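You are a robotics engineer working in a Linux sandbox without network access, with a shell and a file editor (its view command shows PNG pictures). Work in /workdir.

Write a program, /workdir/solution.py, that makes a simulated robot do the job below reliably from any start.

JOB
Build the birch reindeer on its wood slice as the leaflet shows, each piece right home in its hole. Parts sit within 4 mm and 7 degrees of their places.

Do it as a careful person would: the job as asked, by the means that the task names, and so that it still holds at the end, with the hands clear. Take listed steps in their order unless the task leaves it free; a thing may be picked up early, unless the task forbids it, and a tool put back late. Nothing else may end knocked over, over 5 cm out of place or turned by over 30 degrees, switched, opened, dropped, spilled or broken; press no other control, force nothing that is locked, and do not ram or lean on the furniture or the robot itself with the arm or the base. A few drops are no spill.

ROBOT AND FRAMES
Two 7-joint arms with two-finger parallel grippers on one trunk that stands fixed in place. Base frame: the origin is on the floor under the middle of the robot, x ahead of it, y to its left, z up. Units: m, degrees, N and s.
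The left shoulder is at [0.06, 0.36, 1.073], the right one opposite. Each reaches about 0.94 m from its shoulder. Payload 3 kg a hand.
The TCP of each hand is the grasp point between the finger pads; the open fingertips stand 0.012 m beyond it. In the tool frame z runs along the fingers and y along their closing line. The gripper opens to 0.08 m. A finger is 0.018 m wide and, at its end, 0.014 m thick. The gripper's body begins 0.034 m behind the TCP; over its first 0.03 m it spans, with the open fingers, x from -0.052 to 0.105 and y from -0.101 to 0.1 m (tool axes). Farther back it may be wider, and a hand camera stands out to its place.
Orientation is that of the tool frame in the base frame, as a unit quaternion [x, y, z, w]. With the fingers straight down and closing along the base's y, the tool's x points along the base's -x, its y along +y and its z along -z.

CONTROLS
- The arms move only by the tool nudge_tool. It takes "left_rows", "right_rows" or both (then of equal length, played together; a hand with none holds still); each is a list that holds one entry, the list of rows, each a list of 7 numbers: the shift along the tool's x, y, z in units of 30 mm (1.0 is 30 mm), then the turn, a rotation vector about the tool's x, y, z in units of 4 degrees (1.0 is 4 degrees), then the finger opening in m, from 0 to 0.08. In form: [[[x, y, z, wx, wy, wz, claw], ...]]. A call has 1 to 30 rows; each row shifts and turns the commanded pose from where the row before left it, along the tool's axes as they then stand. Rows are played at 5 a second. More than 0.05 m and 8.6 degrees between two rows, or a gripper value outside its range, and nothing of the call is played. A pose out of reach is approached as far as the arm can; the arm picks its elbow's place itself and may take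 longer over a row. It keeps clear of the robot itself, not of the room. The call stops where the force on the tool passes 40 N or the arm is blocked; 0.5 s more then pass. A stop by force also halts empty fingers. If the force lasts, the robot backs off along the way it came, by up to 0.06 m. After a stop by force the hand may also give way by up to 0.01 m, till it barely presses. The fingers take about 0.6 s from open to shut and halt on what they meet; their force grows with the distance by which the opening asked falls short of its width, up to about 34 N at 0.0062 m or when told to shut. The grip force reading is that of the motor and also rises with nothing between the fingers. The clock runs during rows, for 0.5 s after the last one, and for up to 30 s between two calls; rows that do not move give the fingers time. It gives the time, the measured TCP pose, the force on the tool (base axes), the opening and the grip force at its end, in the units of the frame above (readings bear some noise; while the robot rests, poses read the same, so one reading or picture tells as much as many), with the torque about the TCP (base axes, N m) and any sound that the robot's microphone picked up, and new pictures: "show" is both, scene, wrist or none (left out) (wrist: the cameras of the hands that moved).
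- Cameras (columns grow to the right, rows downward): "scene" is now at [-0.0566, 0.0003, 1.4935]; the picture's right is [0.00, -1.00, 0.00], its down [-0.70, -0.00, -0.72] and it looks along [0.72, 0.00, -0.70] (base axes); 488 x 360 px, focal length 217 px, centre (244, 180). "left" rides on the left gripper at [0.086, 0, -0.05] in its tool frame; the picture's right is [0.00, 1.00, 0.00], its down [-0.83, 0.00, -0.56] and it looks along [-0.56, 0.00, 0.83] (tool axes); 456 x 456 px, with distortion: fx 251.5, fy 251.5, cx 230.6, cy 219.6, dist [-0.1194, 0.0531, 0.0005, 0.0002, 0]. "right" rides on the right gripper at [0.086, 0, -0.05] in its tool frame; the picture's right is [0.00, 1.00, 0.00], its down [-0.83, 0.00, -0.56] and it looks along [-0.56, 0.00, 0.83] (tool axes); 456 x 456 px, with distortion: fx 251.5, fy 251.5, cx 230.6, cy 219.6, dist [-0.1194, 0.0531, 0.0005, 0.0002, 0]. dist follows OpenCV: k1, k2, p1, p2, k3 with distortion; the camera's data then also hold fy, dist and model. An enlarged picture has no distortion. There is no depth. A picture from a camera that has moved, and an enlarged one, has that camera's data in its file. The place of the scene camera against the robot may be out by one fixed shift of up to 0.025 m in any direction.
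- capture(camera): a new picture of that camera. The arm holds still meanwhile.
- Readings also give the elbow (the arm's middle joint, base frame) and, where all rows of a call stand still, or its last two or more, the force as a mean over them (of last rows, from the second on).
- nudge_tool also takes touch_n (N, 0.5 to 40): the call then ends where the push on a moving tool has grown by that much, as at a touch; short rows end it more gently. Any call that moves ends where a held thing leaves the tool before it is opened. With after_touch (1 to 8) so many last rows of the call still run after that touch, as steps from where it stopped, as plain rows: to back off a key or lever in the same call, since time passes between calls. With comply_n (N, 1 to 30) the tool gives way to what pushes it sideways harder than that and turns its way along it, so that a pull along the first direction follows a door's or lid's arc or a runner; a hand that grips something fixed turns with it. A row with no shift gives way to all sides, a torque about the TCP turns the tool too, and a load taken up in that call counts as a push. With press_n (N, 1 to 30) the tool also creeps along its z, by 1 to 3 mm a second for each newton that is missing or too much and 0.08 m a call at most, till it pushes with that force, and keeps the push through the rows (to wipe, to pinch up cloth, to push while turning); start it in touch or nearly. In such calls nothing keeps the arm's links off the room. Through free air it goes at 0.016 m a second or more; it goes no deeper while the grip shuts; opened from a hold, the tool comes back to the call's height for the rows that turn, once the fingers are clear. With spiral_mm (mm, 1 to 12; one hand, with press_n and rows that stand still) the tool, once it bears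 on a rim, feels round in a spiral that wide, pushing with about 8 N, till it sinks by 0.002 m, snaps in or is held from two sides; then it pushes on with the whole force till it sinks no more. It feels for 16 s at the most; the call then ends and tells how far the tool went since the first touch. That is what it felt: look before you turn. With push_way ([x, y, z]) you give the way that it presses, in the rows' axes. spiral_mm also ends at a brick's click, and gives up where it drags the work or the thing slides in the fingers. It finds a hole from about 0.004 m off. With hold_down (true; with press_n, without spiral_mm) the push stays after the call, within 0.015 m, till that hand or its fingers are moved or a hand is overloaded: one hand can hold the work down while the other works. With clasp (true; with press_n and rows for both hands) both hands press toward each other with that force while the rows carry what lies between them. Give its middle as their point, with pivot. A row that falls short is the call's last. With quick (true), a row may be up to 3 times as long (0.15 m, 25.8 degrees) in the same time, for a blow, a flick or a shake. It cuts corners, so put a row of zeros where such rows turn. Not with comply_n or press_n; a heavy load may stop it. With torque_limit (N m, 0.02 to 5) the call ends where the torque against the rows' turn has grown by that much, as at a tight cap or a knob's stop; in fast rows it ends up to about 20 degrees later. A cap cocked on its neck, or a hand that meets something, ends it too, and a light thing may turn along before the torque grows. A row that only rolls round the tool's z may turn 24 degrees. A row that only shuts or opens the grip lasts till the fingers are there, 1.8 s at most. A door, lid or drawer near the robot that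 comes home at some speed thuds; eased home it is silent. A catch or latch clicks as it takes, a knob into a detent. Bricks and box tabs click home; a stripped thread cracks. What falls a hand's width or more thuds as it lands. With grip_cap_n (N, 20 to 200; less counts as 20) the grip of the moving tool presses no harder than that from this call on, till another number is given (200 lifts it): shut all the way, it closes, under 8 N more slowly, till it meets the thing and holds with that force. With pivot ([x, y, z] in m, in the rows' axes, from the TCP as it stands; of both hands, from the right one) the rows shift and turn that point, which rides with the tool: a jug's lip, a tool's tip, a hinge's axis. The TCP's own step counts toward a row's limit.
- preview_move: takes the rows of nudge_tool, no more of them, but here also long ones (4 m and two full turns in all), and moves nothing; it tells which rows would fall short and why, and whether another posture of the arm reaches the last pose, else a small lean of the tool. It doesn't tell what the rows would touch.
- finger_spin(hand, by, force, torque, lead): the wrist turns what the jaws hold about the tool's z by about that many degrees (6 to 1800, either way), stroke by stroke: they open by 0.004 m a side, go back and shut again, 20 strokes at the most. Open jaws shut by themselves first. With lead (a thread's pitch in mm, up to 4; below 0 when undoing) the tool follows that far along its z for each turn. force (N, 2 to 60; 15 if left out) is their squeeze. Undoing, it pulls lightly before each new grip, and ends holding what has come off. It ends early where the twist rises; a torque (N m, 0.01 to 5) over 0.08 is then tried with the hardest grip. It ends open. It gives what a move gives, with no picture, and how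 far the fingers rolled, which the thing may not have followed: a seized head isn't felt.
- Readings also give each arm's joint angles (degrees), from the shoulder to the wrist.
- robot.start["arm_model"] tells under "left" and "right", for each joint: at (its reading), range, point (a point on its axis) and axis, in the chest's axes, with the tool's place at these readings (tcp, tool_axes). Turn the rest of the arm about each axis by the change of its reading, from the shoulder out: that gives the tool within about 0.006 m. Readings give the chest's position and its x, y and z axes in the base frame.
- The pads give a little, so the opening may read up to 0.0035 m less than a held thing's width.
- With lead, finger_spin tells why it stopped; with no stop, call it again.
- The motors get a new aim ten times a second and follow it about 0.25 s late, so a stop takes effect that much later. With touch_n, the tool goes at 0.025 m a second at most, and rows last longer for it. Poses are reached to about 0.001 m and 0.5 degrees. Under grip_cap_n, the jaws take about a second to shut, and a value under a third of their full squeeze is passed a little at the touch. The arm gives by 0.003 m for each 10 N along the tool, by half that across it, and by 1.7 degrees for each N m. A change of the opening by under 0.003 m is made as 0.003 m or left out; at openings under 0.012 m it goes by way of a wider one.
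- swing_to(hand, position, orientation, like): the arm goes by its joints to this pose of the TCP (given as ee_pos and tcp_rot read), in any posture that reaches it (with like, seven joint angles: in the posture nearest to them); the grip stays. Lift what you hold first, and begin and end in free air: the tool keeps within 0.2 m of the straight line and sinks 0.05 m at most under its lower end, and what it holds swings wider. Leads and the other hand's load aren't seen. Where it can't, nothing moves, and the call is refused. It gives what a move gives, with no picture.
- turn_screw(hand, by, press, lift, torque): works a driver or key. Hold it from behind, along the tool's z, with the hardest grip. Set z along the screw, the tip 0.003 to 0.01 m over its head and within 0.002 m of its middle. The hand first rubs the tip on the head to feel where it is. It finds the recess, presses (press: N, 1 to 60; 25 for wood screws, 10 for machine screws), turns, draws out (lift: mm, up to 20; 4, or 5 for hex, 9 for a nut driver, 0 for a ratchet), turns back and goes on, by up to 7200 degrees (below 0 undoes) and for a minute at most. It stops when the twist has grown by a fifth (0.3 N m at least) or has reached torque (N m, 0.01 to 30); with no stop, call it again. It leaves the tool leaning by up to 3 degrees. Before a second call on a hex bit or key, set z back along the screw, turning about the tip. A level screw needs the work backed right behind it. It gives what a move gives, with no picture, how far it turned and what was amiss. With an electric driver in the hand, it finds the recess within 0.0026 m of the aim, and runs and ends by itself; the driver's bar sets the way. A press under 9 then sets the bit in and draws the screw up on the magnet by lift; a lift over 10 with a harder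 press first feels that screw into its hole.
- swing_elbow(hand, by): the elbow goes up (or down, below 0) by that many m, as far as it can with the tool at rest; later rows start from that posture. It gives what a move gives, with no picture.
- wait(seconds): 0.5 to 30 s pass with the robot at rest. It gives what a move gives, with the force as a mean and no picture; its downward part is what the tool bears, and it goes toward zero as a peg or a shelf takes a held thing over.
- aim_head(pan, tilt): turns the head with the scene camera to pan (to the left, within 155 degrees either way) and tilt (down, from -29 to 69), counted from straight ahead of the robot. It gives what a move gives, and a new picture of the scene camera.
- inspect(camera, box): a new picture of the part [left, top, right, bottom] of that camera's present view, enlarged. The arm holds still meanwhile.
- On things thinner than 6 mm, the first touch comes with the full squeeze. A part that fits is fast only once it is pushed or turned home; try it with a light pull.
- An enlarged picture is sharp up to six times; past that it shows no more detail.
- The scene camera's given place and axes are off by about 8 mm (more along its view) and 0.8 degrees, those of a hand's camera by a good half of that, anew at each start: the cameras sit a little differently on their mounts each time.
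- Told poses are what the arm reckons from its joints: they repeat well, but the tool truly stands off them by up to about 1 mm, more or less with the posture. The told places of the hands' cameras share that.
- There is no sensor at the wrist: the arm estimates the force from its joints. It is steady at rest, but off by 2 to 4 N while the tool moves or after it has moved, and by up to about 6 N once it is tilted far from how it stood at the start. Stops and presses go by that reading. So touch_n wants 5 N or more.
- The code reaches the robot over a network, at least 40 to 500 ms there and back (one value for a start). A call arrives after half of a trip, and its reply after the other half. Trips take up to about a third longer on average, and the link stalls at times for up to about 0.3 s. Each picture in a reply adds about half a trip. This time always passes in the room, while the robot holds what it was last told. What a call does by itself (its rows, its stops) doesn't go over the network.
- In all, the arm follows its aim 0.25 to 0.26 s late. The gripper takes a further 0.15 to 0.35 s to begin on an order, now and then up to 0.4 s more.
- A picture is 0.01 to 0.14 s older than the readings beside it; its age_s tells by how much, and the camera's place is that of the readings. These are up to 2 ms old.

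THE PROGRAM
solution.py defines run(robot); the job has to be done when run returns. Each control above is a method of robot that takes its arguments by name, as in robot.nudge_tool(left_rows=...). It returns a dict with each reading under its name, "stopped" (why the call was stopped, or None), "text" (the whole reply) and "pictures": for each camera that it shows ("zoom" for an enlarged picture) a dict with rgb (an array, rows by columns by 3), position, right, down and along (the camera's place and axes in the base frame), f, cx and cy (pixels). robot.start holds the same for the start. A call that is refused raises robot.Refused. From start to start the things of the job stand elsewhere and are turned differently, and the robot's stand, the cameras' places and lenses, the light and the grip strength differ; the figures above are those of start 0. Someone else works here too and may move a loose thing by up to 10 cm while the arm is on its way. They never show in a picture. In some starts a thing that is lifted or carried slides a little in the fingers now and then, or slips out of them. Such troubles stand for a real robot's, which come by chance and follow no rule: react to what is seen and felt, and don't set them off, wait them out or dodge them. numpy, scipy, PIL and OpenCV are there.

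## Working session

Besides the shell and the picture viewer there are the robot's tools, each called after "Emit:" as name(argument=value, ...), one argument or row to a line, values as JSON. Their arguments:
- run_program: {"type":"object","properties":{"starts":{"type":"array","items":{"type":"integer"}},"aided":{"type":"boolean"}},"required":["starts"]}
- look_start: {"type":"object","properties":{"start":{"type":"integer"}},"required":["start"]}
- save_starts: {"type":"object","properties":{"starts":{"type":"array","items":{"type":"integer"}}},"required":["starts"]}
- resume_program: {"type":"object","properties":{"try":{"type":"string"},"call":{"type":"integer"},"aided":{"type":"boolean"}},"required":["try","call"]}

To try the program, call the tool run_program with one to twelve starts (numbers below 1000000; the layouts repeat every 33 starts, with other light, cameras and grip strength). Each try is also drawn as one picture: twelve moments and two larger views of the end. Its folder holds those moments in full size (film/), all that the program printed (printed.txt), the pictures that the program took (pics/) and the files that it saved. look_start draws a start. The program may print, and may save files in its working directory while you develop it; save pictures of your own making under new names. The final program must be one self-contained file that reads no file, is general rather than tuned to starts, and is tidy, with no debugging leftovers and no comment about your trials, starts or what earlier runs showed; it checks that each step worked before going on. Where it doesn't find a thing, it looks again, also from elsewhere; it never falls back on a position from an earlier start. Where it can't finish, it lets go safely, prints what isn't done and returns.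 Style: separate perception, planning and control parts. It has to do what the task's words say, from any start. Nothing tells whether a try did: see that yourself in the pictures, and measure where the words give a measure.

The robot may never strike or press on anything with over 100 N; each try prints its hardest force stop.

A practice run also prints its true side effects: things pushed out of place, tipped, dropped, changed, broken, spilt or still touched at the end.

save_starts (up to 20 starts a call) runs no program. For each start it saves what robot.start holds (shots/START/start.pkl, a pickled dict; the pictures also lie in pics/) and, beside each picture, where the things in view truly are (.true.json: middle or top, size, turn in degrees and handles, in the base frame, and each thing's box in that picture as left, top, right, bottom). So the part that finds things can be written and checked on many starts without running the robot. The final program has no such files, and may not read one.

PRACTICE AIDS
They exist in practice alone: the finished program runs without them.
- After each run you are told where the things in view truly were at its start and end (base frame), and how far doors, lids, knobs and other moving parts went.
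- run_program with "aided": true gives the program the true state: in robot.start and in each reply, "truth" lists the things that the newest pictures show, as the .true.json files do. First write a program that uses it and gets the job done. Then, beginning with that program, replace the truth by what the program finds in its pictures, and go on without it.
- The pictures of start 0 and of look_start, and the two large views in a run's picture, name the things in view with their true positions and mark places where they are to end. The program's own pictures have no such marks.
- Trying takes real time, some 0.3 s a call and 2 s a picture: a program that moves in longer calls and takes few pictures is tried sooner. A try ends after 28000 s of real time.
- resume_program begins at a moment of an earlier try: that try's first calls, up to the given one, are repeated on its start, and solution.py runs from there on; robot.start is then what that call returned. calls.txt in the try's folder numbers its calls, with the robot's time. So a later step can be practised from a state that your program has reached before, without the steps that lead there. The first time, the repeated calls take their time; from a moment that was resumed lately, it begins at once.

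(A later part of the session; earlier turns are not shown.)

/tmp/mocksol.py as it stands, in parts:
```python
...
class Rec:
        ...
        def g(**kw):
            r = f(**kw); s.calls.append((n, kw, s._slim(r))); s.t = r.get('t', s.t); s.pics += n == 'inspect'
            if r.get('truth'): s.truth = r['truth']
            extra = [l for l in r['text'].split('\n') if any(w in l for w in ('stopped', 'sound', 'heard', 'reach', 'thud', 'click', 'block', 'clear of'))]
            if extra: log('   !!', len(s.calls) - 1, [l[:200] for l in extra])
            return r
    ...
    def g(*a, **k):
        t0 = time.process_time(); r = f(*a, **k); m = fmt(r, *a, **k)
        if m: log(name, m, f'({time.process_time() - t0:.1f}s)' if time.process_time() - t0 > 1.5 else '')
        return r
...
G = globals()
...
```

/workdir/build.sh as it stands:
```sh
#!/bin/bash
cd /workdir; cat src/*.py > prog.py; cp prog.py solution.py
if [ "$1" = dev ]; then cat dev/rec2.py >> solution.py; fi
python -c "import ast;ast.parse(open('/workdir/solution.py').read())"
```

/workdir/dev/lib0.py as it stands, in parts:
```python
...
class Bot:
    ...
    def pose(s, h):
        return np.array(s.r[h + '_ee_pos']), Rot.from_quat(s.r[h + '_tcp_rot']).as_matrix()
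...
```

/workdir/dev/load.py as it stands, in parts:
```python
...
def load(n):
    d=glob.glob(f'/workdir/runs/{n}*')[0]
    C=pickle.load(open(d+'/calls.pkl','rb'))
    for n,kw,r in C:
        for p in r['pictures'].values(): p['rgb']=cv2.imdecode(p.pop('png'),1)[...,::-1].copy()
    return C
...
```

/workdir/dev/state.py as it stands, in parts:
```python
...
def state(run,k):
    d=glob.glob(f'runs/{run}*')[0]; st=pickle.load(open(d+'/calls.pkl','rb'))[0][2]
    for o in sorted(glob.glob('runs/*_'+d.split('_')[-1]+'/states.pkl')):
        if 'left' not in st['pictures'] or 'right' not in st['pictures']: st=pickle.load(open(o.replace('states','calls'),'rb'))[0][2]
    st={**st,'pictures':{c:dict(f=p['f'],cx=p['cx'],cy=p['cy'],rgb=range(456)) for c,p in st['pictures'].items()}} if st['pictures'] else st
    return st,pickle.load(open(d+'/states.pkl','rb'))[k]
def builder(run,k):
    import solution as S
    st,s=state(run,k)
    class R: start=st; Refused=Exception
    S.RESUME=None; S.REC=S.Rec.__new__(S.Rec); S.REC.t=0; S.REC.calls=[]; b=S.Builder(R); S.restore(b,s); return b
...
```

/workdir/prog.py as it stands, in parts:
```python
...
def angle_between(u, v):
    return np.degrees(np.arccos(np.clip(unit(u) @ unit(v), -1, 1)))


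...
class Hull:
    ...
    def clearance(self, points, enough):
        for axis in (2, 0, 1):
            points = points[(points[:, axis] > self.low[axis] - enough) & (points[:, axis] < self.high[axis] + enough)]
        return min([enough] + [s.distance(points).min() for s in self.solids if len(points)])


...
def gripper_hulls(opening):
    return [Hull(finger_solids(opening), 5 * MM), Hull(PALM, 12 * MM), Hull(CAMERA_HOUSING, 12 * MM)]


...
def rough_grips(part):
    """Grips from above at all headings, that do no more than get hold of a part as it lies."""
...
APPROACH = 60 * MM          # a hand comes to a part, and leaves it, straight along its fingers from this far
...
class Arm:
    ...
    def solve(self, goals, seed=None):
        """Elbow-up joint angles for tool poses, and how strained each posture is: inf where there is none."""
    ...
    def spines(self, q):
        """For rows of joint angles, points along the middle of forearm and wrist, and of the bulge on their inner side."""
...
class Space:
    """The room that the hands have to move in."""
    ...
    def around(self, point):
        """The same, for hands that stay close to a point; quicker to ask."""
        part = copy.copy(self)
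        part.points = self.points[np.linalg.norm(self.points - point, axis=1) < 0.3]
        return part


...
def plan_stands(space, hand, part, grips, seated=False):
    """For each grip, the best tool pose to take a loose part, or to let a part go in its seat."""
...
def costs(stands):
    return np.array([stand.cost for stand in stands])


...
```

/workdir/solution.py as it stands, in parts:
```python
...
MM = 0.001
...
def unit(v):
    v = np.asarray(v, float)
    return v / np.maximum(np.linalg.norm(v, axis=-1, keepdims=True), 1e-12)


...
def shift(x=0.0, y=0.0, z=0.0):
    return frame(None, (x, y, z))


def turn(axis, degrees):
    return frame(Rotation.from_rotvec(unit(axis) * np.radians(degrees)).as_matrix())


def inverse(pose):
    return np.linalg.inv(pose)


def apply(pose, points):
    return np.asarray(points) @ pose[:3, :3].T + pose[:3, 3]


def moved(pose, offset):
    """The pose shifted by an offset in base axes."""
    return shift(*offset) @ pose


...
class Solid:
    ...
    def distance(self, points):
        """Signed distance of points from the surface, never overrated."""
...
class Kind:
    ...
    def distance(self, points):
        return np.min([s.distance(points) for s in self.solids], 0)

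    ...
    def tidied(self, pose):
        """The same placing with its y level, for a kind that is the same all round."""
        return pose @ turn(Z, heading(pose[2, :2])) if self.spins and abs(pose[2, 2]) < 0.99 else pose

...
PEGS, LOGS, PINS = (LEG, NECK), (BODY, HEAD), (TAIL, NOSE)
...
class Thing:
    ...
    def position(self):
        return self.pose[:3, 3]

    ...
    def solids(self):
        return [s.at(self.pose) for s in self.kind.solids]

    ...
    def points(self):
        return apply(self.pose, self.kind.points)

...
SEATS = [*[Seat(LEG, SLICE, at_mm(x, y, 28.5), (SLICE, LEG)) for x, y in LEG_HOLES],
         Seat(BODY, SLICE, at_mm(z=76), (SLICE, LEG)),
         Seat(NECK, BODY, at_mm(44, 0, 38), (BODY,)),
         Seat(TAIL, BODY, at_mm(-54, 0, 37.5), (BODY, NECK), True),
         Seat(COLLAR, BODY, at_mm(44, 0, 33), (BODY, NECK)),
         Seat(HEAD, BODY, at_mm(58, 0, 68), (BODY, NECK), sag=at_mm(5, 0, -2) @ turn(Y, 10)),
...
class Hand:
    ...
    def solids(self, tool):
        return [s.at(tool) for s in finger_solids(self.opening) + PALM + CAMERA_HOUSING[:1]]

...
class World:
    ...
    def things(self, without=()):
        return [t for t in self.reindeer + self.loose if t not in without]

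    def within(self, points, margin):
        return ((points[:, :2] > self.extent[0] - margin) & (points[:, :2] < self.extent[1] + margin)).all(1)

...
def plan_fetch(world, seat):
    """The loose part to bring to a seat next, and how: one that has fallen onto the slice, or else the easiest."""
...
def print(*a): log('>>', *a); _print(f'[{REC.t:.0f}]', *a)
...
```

```bash
cd /workdir && export OMP_NUM_THREADS=1; cat > dev/tight.py <<'E'
"""tight.py n seat:rest...: can a part that has rolled against something be brought to its place?"""
import sys,time,glob,pickle; sys.path.insert(0,'/workdir/dev'); sys.path.insert(0,'/workdir')
import state, solution as S
from solution import *
from builtins import print
RUNS=['041_start%d'%n for n in (198,199,200,201,202,203,205,206,207)]+['040_start%d'%n for n in (151,154,155,157,162,163)]
def case(si,rest,k):
    seat=SEATS[si]; run=RUNS[(k+si)%len(RUNS)]; rng=np.random.default_rng(1000*si+k)
    St=pickle.load(open(f'/workdir/runs/{run}/states.pkl','rb'))
    i=next(i for i,s in enumerate(St) if s['why'].startswith('add') and len(s['built'])==si)
    b=state.builder(run,i); w=b.world; part=next(t for t in w.loose if t.kind is seat.kind)
    others=[t for t in w.loose if t.kind is seat.kind and t is not part]
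    w.loose.remove(part); things=w.things(); tree=cKDTree(w.clutter)
    def room(t):
        P=t.points[::3]; d=[(o.kind.distance(apply(inverse(o.pose),P)).min(),o.kind.name) for o in things]+[(tree.query(P)[0].min()-2*MM,'clutter')]
        return min(d)
    while True:
        f=rng.uniform(); xy=(f*part.position+(1-f)*w.slice.position)[:2]+rng.normal(size=2)*0.04
        r=seat.kind.rests[rest] if rest<10 else shift(z=seat.kind.solids[0].radius)@turn(X,rng.uniform(60,300))
        t=Thing(seat.kind,shift(*xy,w.table)@turn(Z,rng.uniform(0,360))@r)
        if room(t)[0]<5*MM or not w.within(t.points,0.02).all(): continue
        way=apply(turn(Z,rng.uniform(0,360)),X)
        if seat.kind in PEGS and abs(t.pose[2,2])<.5: way=unit(np.cross(t.pose[:3,2],Z))*rng.choice([1,-1])
        for _ in range(150):
            t.pose=moved(t.pose,way*MM)
            if room(t)[0]<1.2*MM: break
        else: continue
        if seat.kind in PEGS+LOGS and k%2:     # swings round till it lies along the obstacle
            for _ in range(200):
                c=[Thing(t.kind,shift(*t.position+way*MM*0.7)@turn(Z,a)@shift(*-t.position)@t.pose) for a in (0,2,-2)]
                c=max(c,key=lambda x:room(x)[0])
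                if room(c)[0]<0.3*MM: break
                t=c
        if w.within(t.points,0.03).all() and room(t)[0]<2*MM: break
    t.pose=t.kind.tidied(t.pose); w.loose.append(t)
    if others: w.clutter=np.concatenate([w.clutter]+[o.points for o in others]); w.loose=[o for o in w.loose if o not in others]
    return b,seat,t,room(t)[1]
def tag(tr): return f"{tr.cost:.0f}{'P'*len(tr.passes)}{'S'*(tr.stopover is not None)}{'U'*(tr.push is not None)}" if np.isfinite(tr.cost) else 'NONE'
if __name__=='__main__':
    for spec in sys.argv[2:]:
        si,rest=map(int,spec.split(':')); out=[]; t0=time.time()
        for k in range(int(sys.argv[1])):
            b,seat,t,what=case(si,rest,k); p,tr=plan_fetch(b.world,seat)
            out.append(tag(tr)+('' if p is t else '@'+p.kind.name) if np.isfinite(tr.cost) else f'NONE[{k}:{what} x{t.position[0]:.2f}]')
        print(seat.kind.name,spec,f'{time.time()-t0:.0f}s',' '.join(out),flush=True)
E
./build.sh dev; (timeout 570 python dev/tight.py 10 3:2 11:2 11:1 7:0 7:1 > /tmp/a.txt 2>&1 & timeout 570 python dev/tight.py 10 5:1 6:2 10:1 8:0 > /tmp/b.txt 2>&1; wait); cat /tmp/a.txt /tmp/b.txt
```

```text
leg 3:2 212s 14S NONE[1:clutter x0.92] 5 21S 5 18S 18S NONE[7:clutter x0.87] 8 NONE[9:slice x0.79]
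nose 11:2 100s NONE[0:slice x0.75] 14S NONE[2:antler block x0.75] NONE[3:antler block x0.64] 21S NONE[5:antler block x0.74] 22S NONE[7:antler block x0.69] 23S NONE[9:slice x0.83]
nose 11:1 120s NONE[0:slice x0.75] 20S 19S 18S 19S 18S 18S NONE[7:slice x0.78] 18S NONE[9:slice x0.85]
collar 7:0 72s 3 0 NONE[2:slice x0.72] NONE[3:slice x0.69] 0 3 1 NONE[7:slice x0.81] 0 NONE[9:leg block x0.71]
neck 5:1 236s 5 20S 4 6 20S 20S 4 5 16S NONE[9:slice x0.76]
tail 6:2 90s NONE[0:slice x0.78] NONE[1:antler block x0.75] NONE[2:slice x0.76] NONE[3:slice x0.78] NONE[4:slice x0.74] NONE[5:antler block x0.72] 4 NONE[7:clutter x0.84] NONE[8:slice x0.70] 21S
antler 10:1 18s NONE[0:slice x0.81] 24S 25S NONE[3:slice x0.73] 24S 14P 21S 27S 21S NONE[9:slice x0.75]
head 8:0 59s 3 NONE[1:slice x0.66] 6S 1 1 0 1 2 1 8S
```

```bash
cd /workdir && export OMP_NUM_THREADS=1; cat > /tmp/why.py <<'E'
import sys; sys.path.insert(0,'/workdir/dev')
from tight import *
for spec in sys.argv[1:]:
    si,rest,k=map(int,spec.split(':')); b,seat,t,what=case(si,rest,k); w=b.world; space=Space(w,[t]).around(t.position); G=rough_grips(t)
    T=np.array([t.pose@g.pose for g in G]); rows=[]
    best=[]
    for h in w.hands:
        q,st=h.arm.solve(T); q2,st2=h.arm.solve(T@shift(z=-APPROACH),q); ok=np.isfinite(st+st2); sp=h.arm.spines(q)
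        for i in np.flatnonzero(ok):
            P=(space.points-T[i,:3,3])@T[i,:3,:3]; r=[hl.clearance(P,0.02) for hl in gripper_hulls(G[i].opening)]+[space.tree.query(sp[i])[0].min()-0.075]
            best.append((min(r),np.array(r)*1e3,round(angle_between(T[i,:3,2],-Z)),round(G[i].width*1e3),h.name[0]))
    best.sort(key=lambda x:-x[0]); n=sum(np.isfinite(costs(plan_stands(space,h,t,G))).sum() for h in w.hands)
    rel=inverse(w.slice.pose)@t.pose
    print(spec,t.kind.name,what,(t.position*1e3).round(),'rel',(rel[:2,3]*1e3).round(),'grips',len(G),'reach',len(best),'picks',n,*[f'{x[1].round(1)} l{x[2]} w{x[3]}{x[4]}' for x in best[:2]],flush=True)
E
(python /tmp/why.py 11:2:0 11:2:2 11:2:3 11:2:5 11:2:7 11:2:9 11:1:0 11:1:7 11:1:9 7:0:2 7:0:3 7:0:7 7:0:9 3:2:1 3:2:7 > /tmp/a.txt 2>&1 & python /tmp/why.py 6:2:0 6:2:1 6:2:2 6:2:3 6:2:4 6:2:5 6:2:7 6:2:8 10:1:0 10:1:3 10:1:9 8:0:1 5:1:9 3:2:9 > /tmp/b.txt 2>&1; wait); cat /tmp/a.txt /tmp/b.txt
```

```text
11:2:0 nose slice [747.   7. 750.] rel [62. 70.] grips 158 reach 153 picks 0 [-3.8  3.4 20.  13.4] l48 w34r [-3.8  3.4 20.  13.4] l48 w34r
11:2:2 nose antler block [ 750. -110.  750.] rel [149.  30.] grips 151 reach 115 picks 0 [-0.9 -1.1  3.7 11.7] l48 w34l [-2.4  3.3 20.  25.3] l35 w31r
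11:2:3 nose antler block [ 642. -185.  749.] rel [111. -88.] grips 152 reach 148 picks 0 [-4.2 -1.  20.  24.7] l48 w34r [-4.2 -1.  20.  24.6] l48 w34l
11:2:5 nose antler block [ 737. -208.  750.] rel [229.  -0.] grips 156 reach 100 picks 0 [-1.1 20.  20.  41.6] l18 w28r [-1.1 20.  20.  36.7] l18 w28r
11:2:7 nose antler block [690. -31. 750.] rel [ 21. 158.] grips 150 reach 182 picks 0 [-1.  20.  20.  21.4] l18 w23r [-1.2 20.  20.  50.2] l0 w23r
11:2:9 nose slice [832.  -1. 749.] rel [13. 88.] grips 144 reach 32 picks 0 [-6.7  6.2 20.   4. ] l48 w25r [-6.9  7.1 17.9  4.1] l48 w25r
11:1:0 nose slice [746.  15. 750.] rel [54. 69.] grips 136 reach 132 picks 0 [-2.6  8.8 20.   2.9] l48 w14r [-2.6  9.  20.   1.9] l48 w14r
11:1:7 nose slice [784.  60. 750.] rel [-65.  59.] grips 136 reach 97 picks 0 [-2.  11.3 14.9 14.8] l48 w16l [-2.2  3.  17.4 32.1] l48 w16r
11:1:9 nose slice [855.  27. 749.] rel [-23.  86.] grips 136 reach 26 picks 0 [ -2.1 -28.4  -3.8 -41.3] l48 w15r [ -2.1 -28.4  20.  -41.4] l48 w15r
7:0:2 collar slice [717. 172. 747.] rel [94.  7.] grips 168 reach 140 picks 0 [10.1 12.8  4.3 28.6] l35 w30l [ 5.9  3.6 20.  19.2] l48 w29l
7:0:3 collar slice [690. 174. 747.] rel [-85. -41.] grips 168 reach 152 picks 0 [ 0.4  3.5  1.1 25.4] l35 w30l [-0.5  3.6  7.6 11.2] l48 w30r
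7:0:7 collar slice [811. -21. 746.] rel [-64.  68.] grips 168 reach 76 picks 0 [-5.8 -0.9 20.  20.8] l48 w30l [-5.8 -0.9 20.  19. ] l48 w30l
7:0:9 collar leg block [709. 171. 747.] rel [-151.  -29.] grips 168 reach 143 picks 0 [ 1.8 -0.9 20.  25.2] l18 w30l [ 1.8 -0.9 12.2 25.7] l18 w30l
3:2:1 leg clutter [921. 225. 746.] rel [-108.  164.] grips 364 reach 2 picks 0 [-3.3 -1.6 -0.5  2.7] l48 w48l [-7.3 -2.4  1.3 15.7] l35 w54l
3:2:7 leg clutter [873. 187. 746.] rel [-45. 139.] grips 366 reach 33 picks 0 [14.3 -5.6  1.5  5.8] l18 w26l [ 8.9 -8.2 20.  10.3] l18 w66l
6:2:0 tail slice [778. -49. 750.] rel [89.  7.] grips 155 reach 105 picks 0 [-2.4 -0.9 20.  16.9] l35 w22r [-4.6 -4.  18.5  2.4] l48 w38l
6:2:1 tail antler block [ 753. -255.  750.] rel [-229.  -22.] grips 150 reach 98 picks 0 [-3.9 -1.5 12.1 12.9] l18 w39r [-3.9 -4.9 20.  12.9] l18 w39r
6:2:2 tail slice [761. 221. 750.] rel [ 75. -47.] grips 153 reach 91 picks 0 [ 1.6  7.7 10.7 24.6] l35 w26l [-2.3  9.7  5.9  9.7] l48 w39l
6:2:3 tail slice [779. 152. 751.] rel [ 72. -54.] grips 147 reach 88 picks 0 [-5.4  1.8 20.   8.9] l48 w39l [-5.4  1.8  6.2 11.3] l48 w39l
6:2:4 tail slice [744.  14. 751.] rel [ 83. -34.] grips 153 reach 142 picks 0 [ 3.4  5.4 16.5 21.9] l35 w27r [-1.2  0.3 20.  20.3] l35 w22r
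6:2:5 tail antler block [722. -64. 751.] rel [133.  47.] grips 153 reach 151 picks 0 [-4.7 12.6 -1.3  0.4] l0 w22r [-4.7 12.6 19.8  0.9] l0 w30r
6:2:7 tail clutter [844. 195. 751.] rel [-153.  132.] grips 152 reach 43 picks 0 [ 2.3  1.4 -1.5  0.2] l35 w22l [-1.3 -1.9  1.6  3.6] l18 w28l
6:2:8 tail slice [ 700. -177.  750.] rel [ 99. -32.] grips 147 reach 132 picks 0 [14.8  2.5  9.4  3.8] l18 w22r [ 8.7  0.  10.   2.6] l18 w23r
10:1:0 antler slice [809. -21. 742.] rel [136.  16.] grips 89 reach 36 picks 0 [ 2.8  5.8  3.  12.6] l48 w44r [0.6 9.4 2.8 5.6] l35 w42r
10:1:3 antler slice [726. -52. 742.] rel [91.  8.] grips 99 reach 60 picks 0 [ -2.2 -10.1  -1.    6.2] l48 w66r [ -5.5 -11.4  -5.5  -7.8] l35 w66r
10:1:9 antler slice [746.  35. 742.] rel [ 82. -11.] grips 90 reach 113 picks 0 [17.6 15.6 15.4 17.5] l35 w38r [ 8.5 11.1 20.  25.7] l35 w42r
8:0:1 head slice [663. 154. 754.] rel [78. 60.] grips 30 reach 37 picks 0 [-3.1  0.3 20.   7.3] l18 w55l [-3.1  0.3 20.   7.3] l18 w55r
5:1:9 neck slice [758.   4. 747.] rel [-85.  15.] grips 490 reach 415 picks 0 [ 9.8 14.6 10.3 18.7] l48 w60l [ 8.1  5.5 12.5 22.4] l35 w60l
3:2:9 leg slice [795.  60. 746.] rel [-80.  30.] grips 368 reach 226 picks 0 [-2.8 -1.1 20.   3.1] l18 w29l [-3.  10.6 13.7  8.9] l18 w21l
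```

```bash
cd /workdir; ls; wc -l src/*; cat build.sh; ls dev; ls tries 2>/dev/null | tail -5
```

```text
build.sh
dev
lay.py
mont.py
pics
plotlay.py
prog.py
runs
shots
solution.py
src
start0
    37 src/00_head.py
   199 src/10_geometry.py
   439 src/20_models.py
   261 src/30_perception.py
   329 src/35_edges.py
   649 src/40_planning.py
   107 src/50_control.py
   589 src/60_job.py
  2610 total
#!/bin/bash
cd /workdir; cat src/*.py > prog.py; cp prog.py solution.py
if [ "$1" = dev ]; then cat dev/rec2.py >> solution.py; fi
python -c "import ast;ast.parse(open('/workdir/solution.py').read())"
ba0.py
col.py
cover.py
drop.py
e1.py
e10.py
e2.py
e3.py
e4.py
e5.py
e6.py
e7.py
e8.py
e9.py
ed.py
kin_dev.py
lib0.py
lineup.py
load.py
meas.py
meas_antler.py
meas_tab.py
mock.py
mockall.sh
mounts.pkl
near.py
reach.py
rec.py
rec2.py
refit.py
shapes_dev.py
spot.py
state.py
surveys.py
sv
t1.py
t2.py
t3.py
tedge.py
thand.py
tight.py
tplan.py
track.py
tsurvey.py
tsv.py
vmeas.py
vsurvey.py
vworld.py
why.py
```

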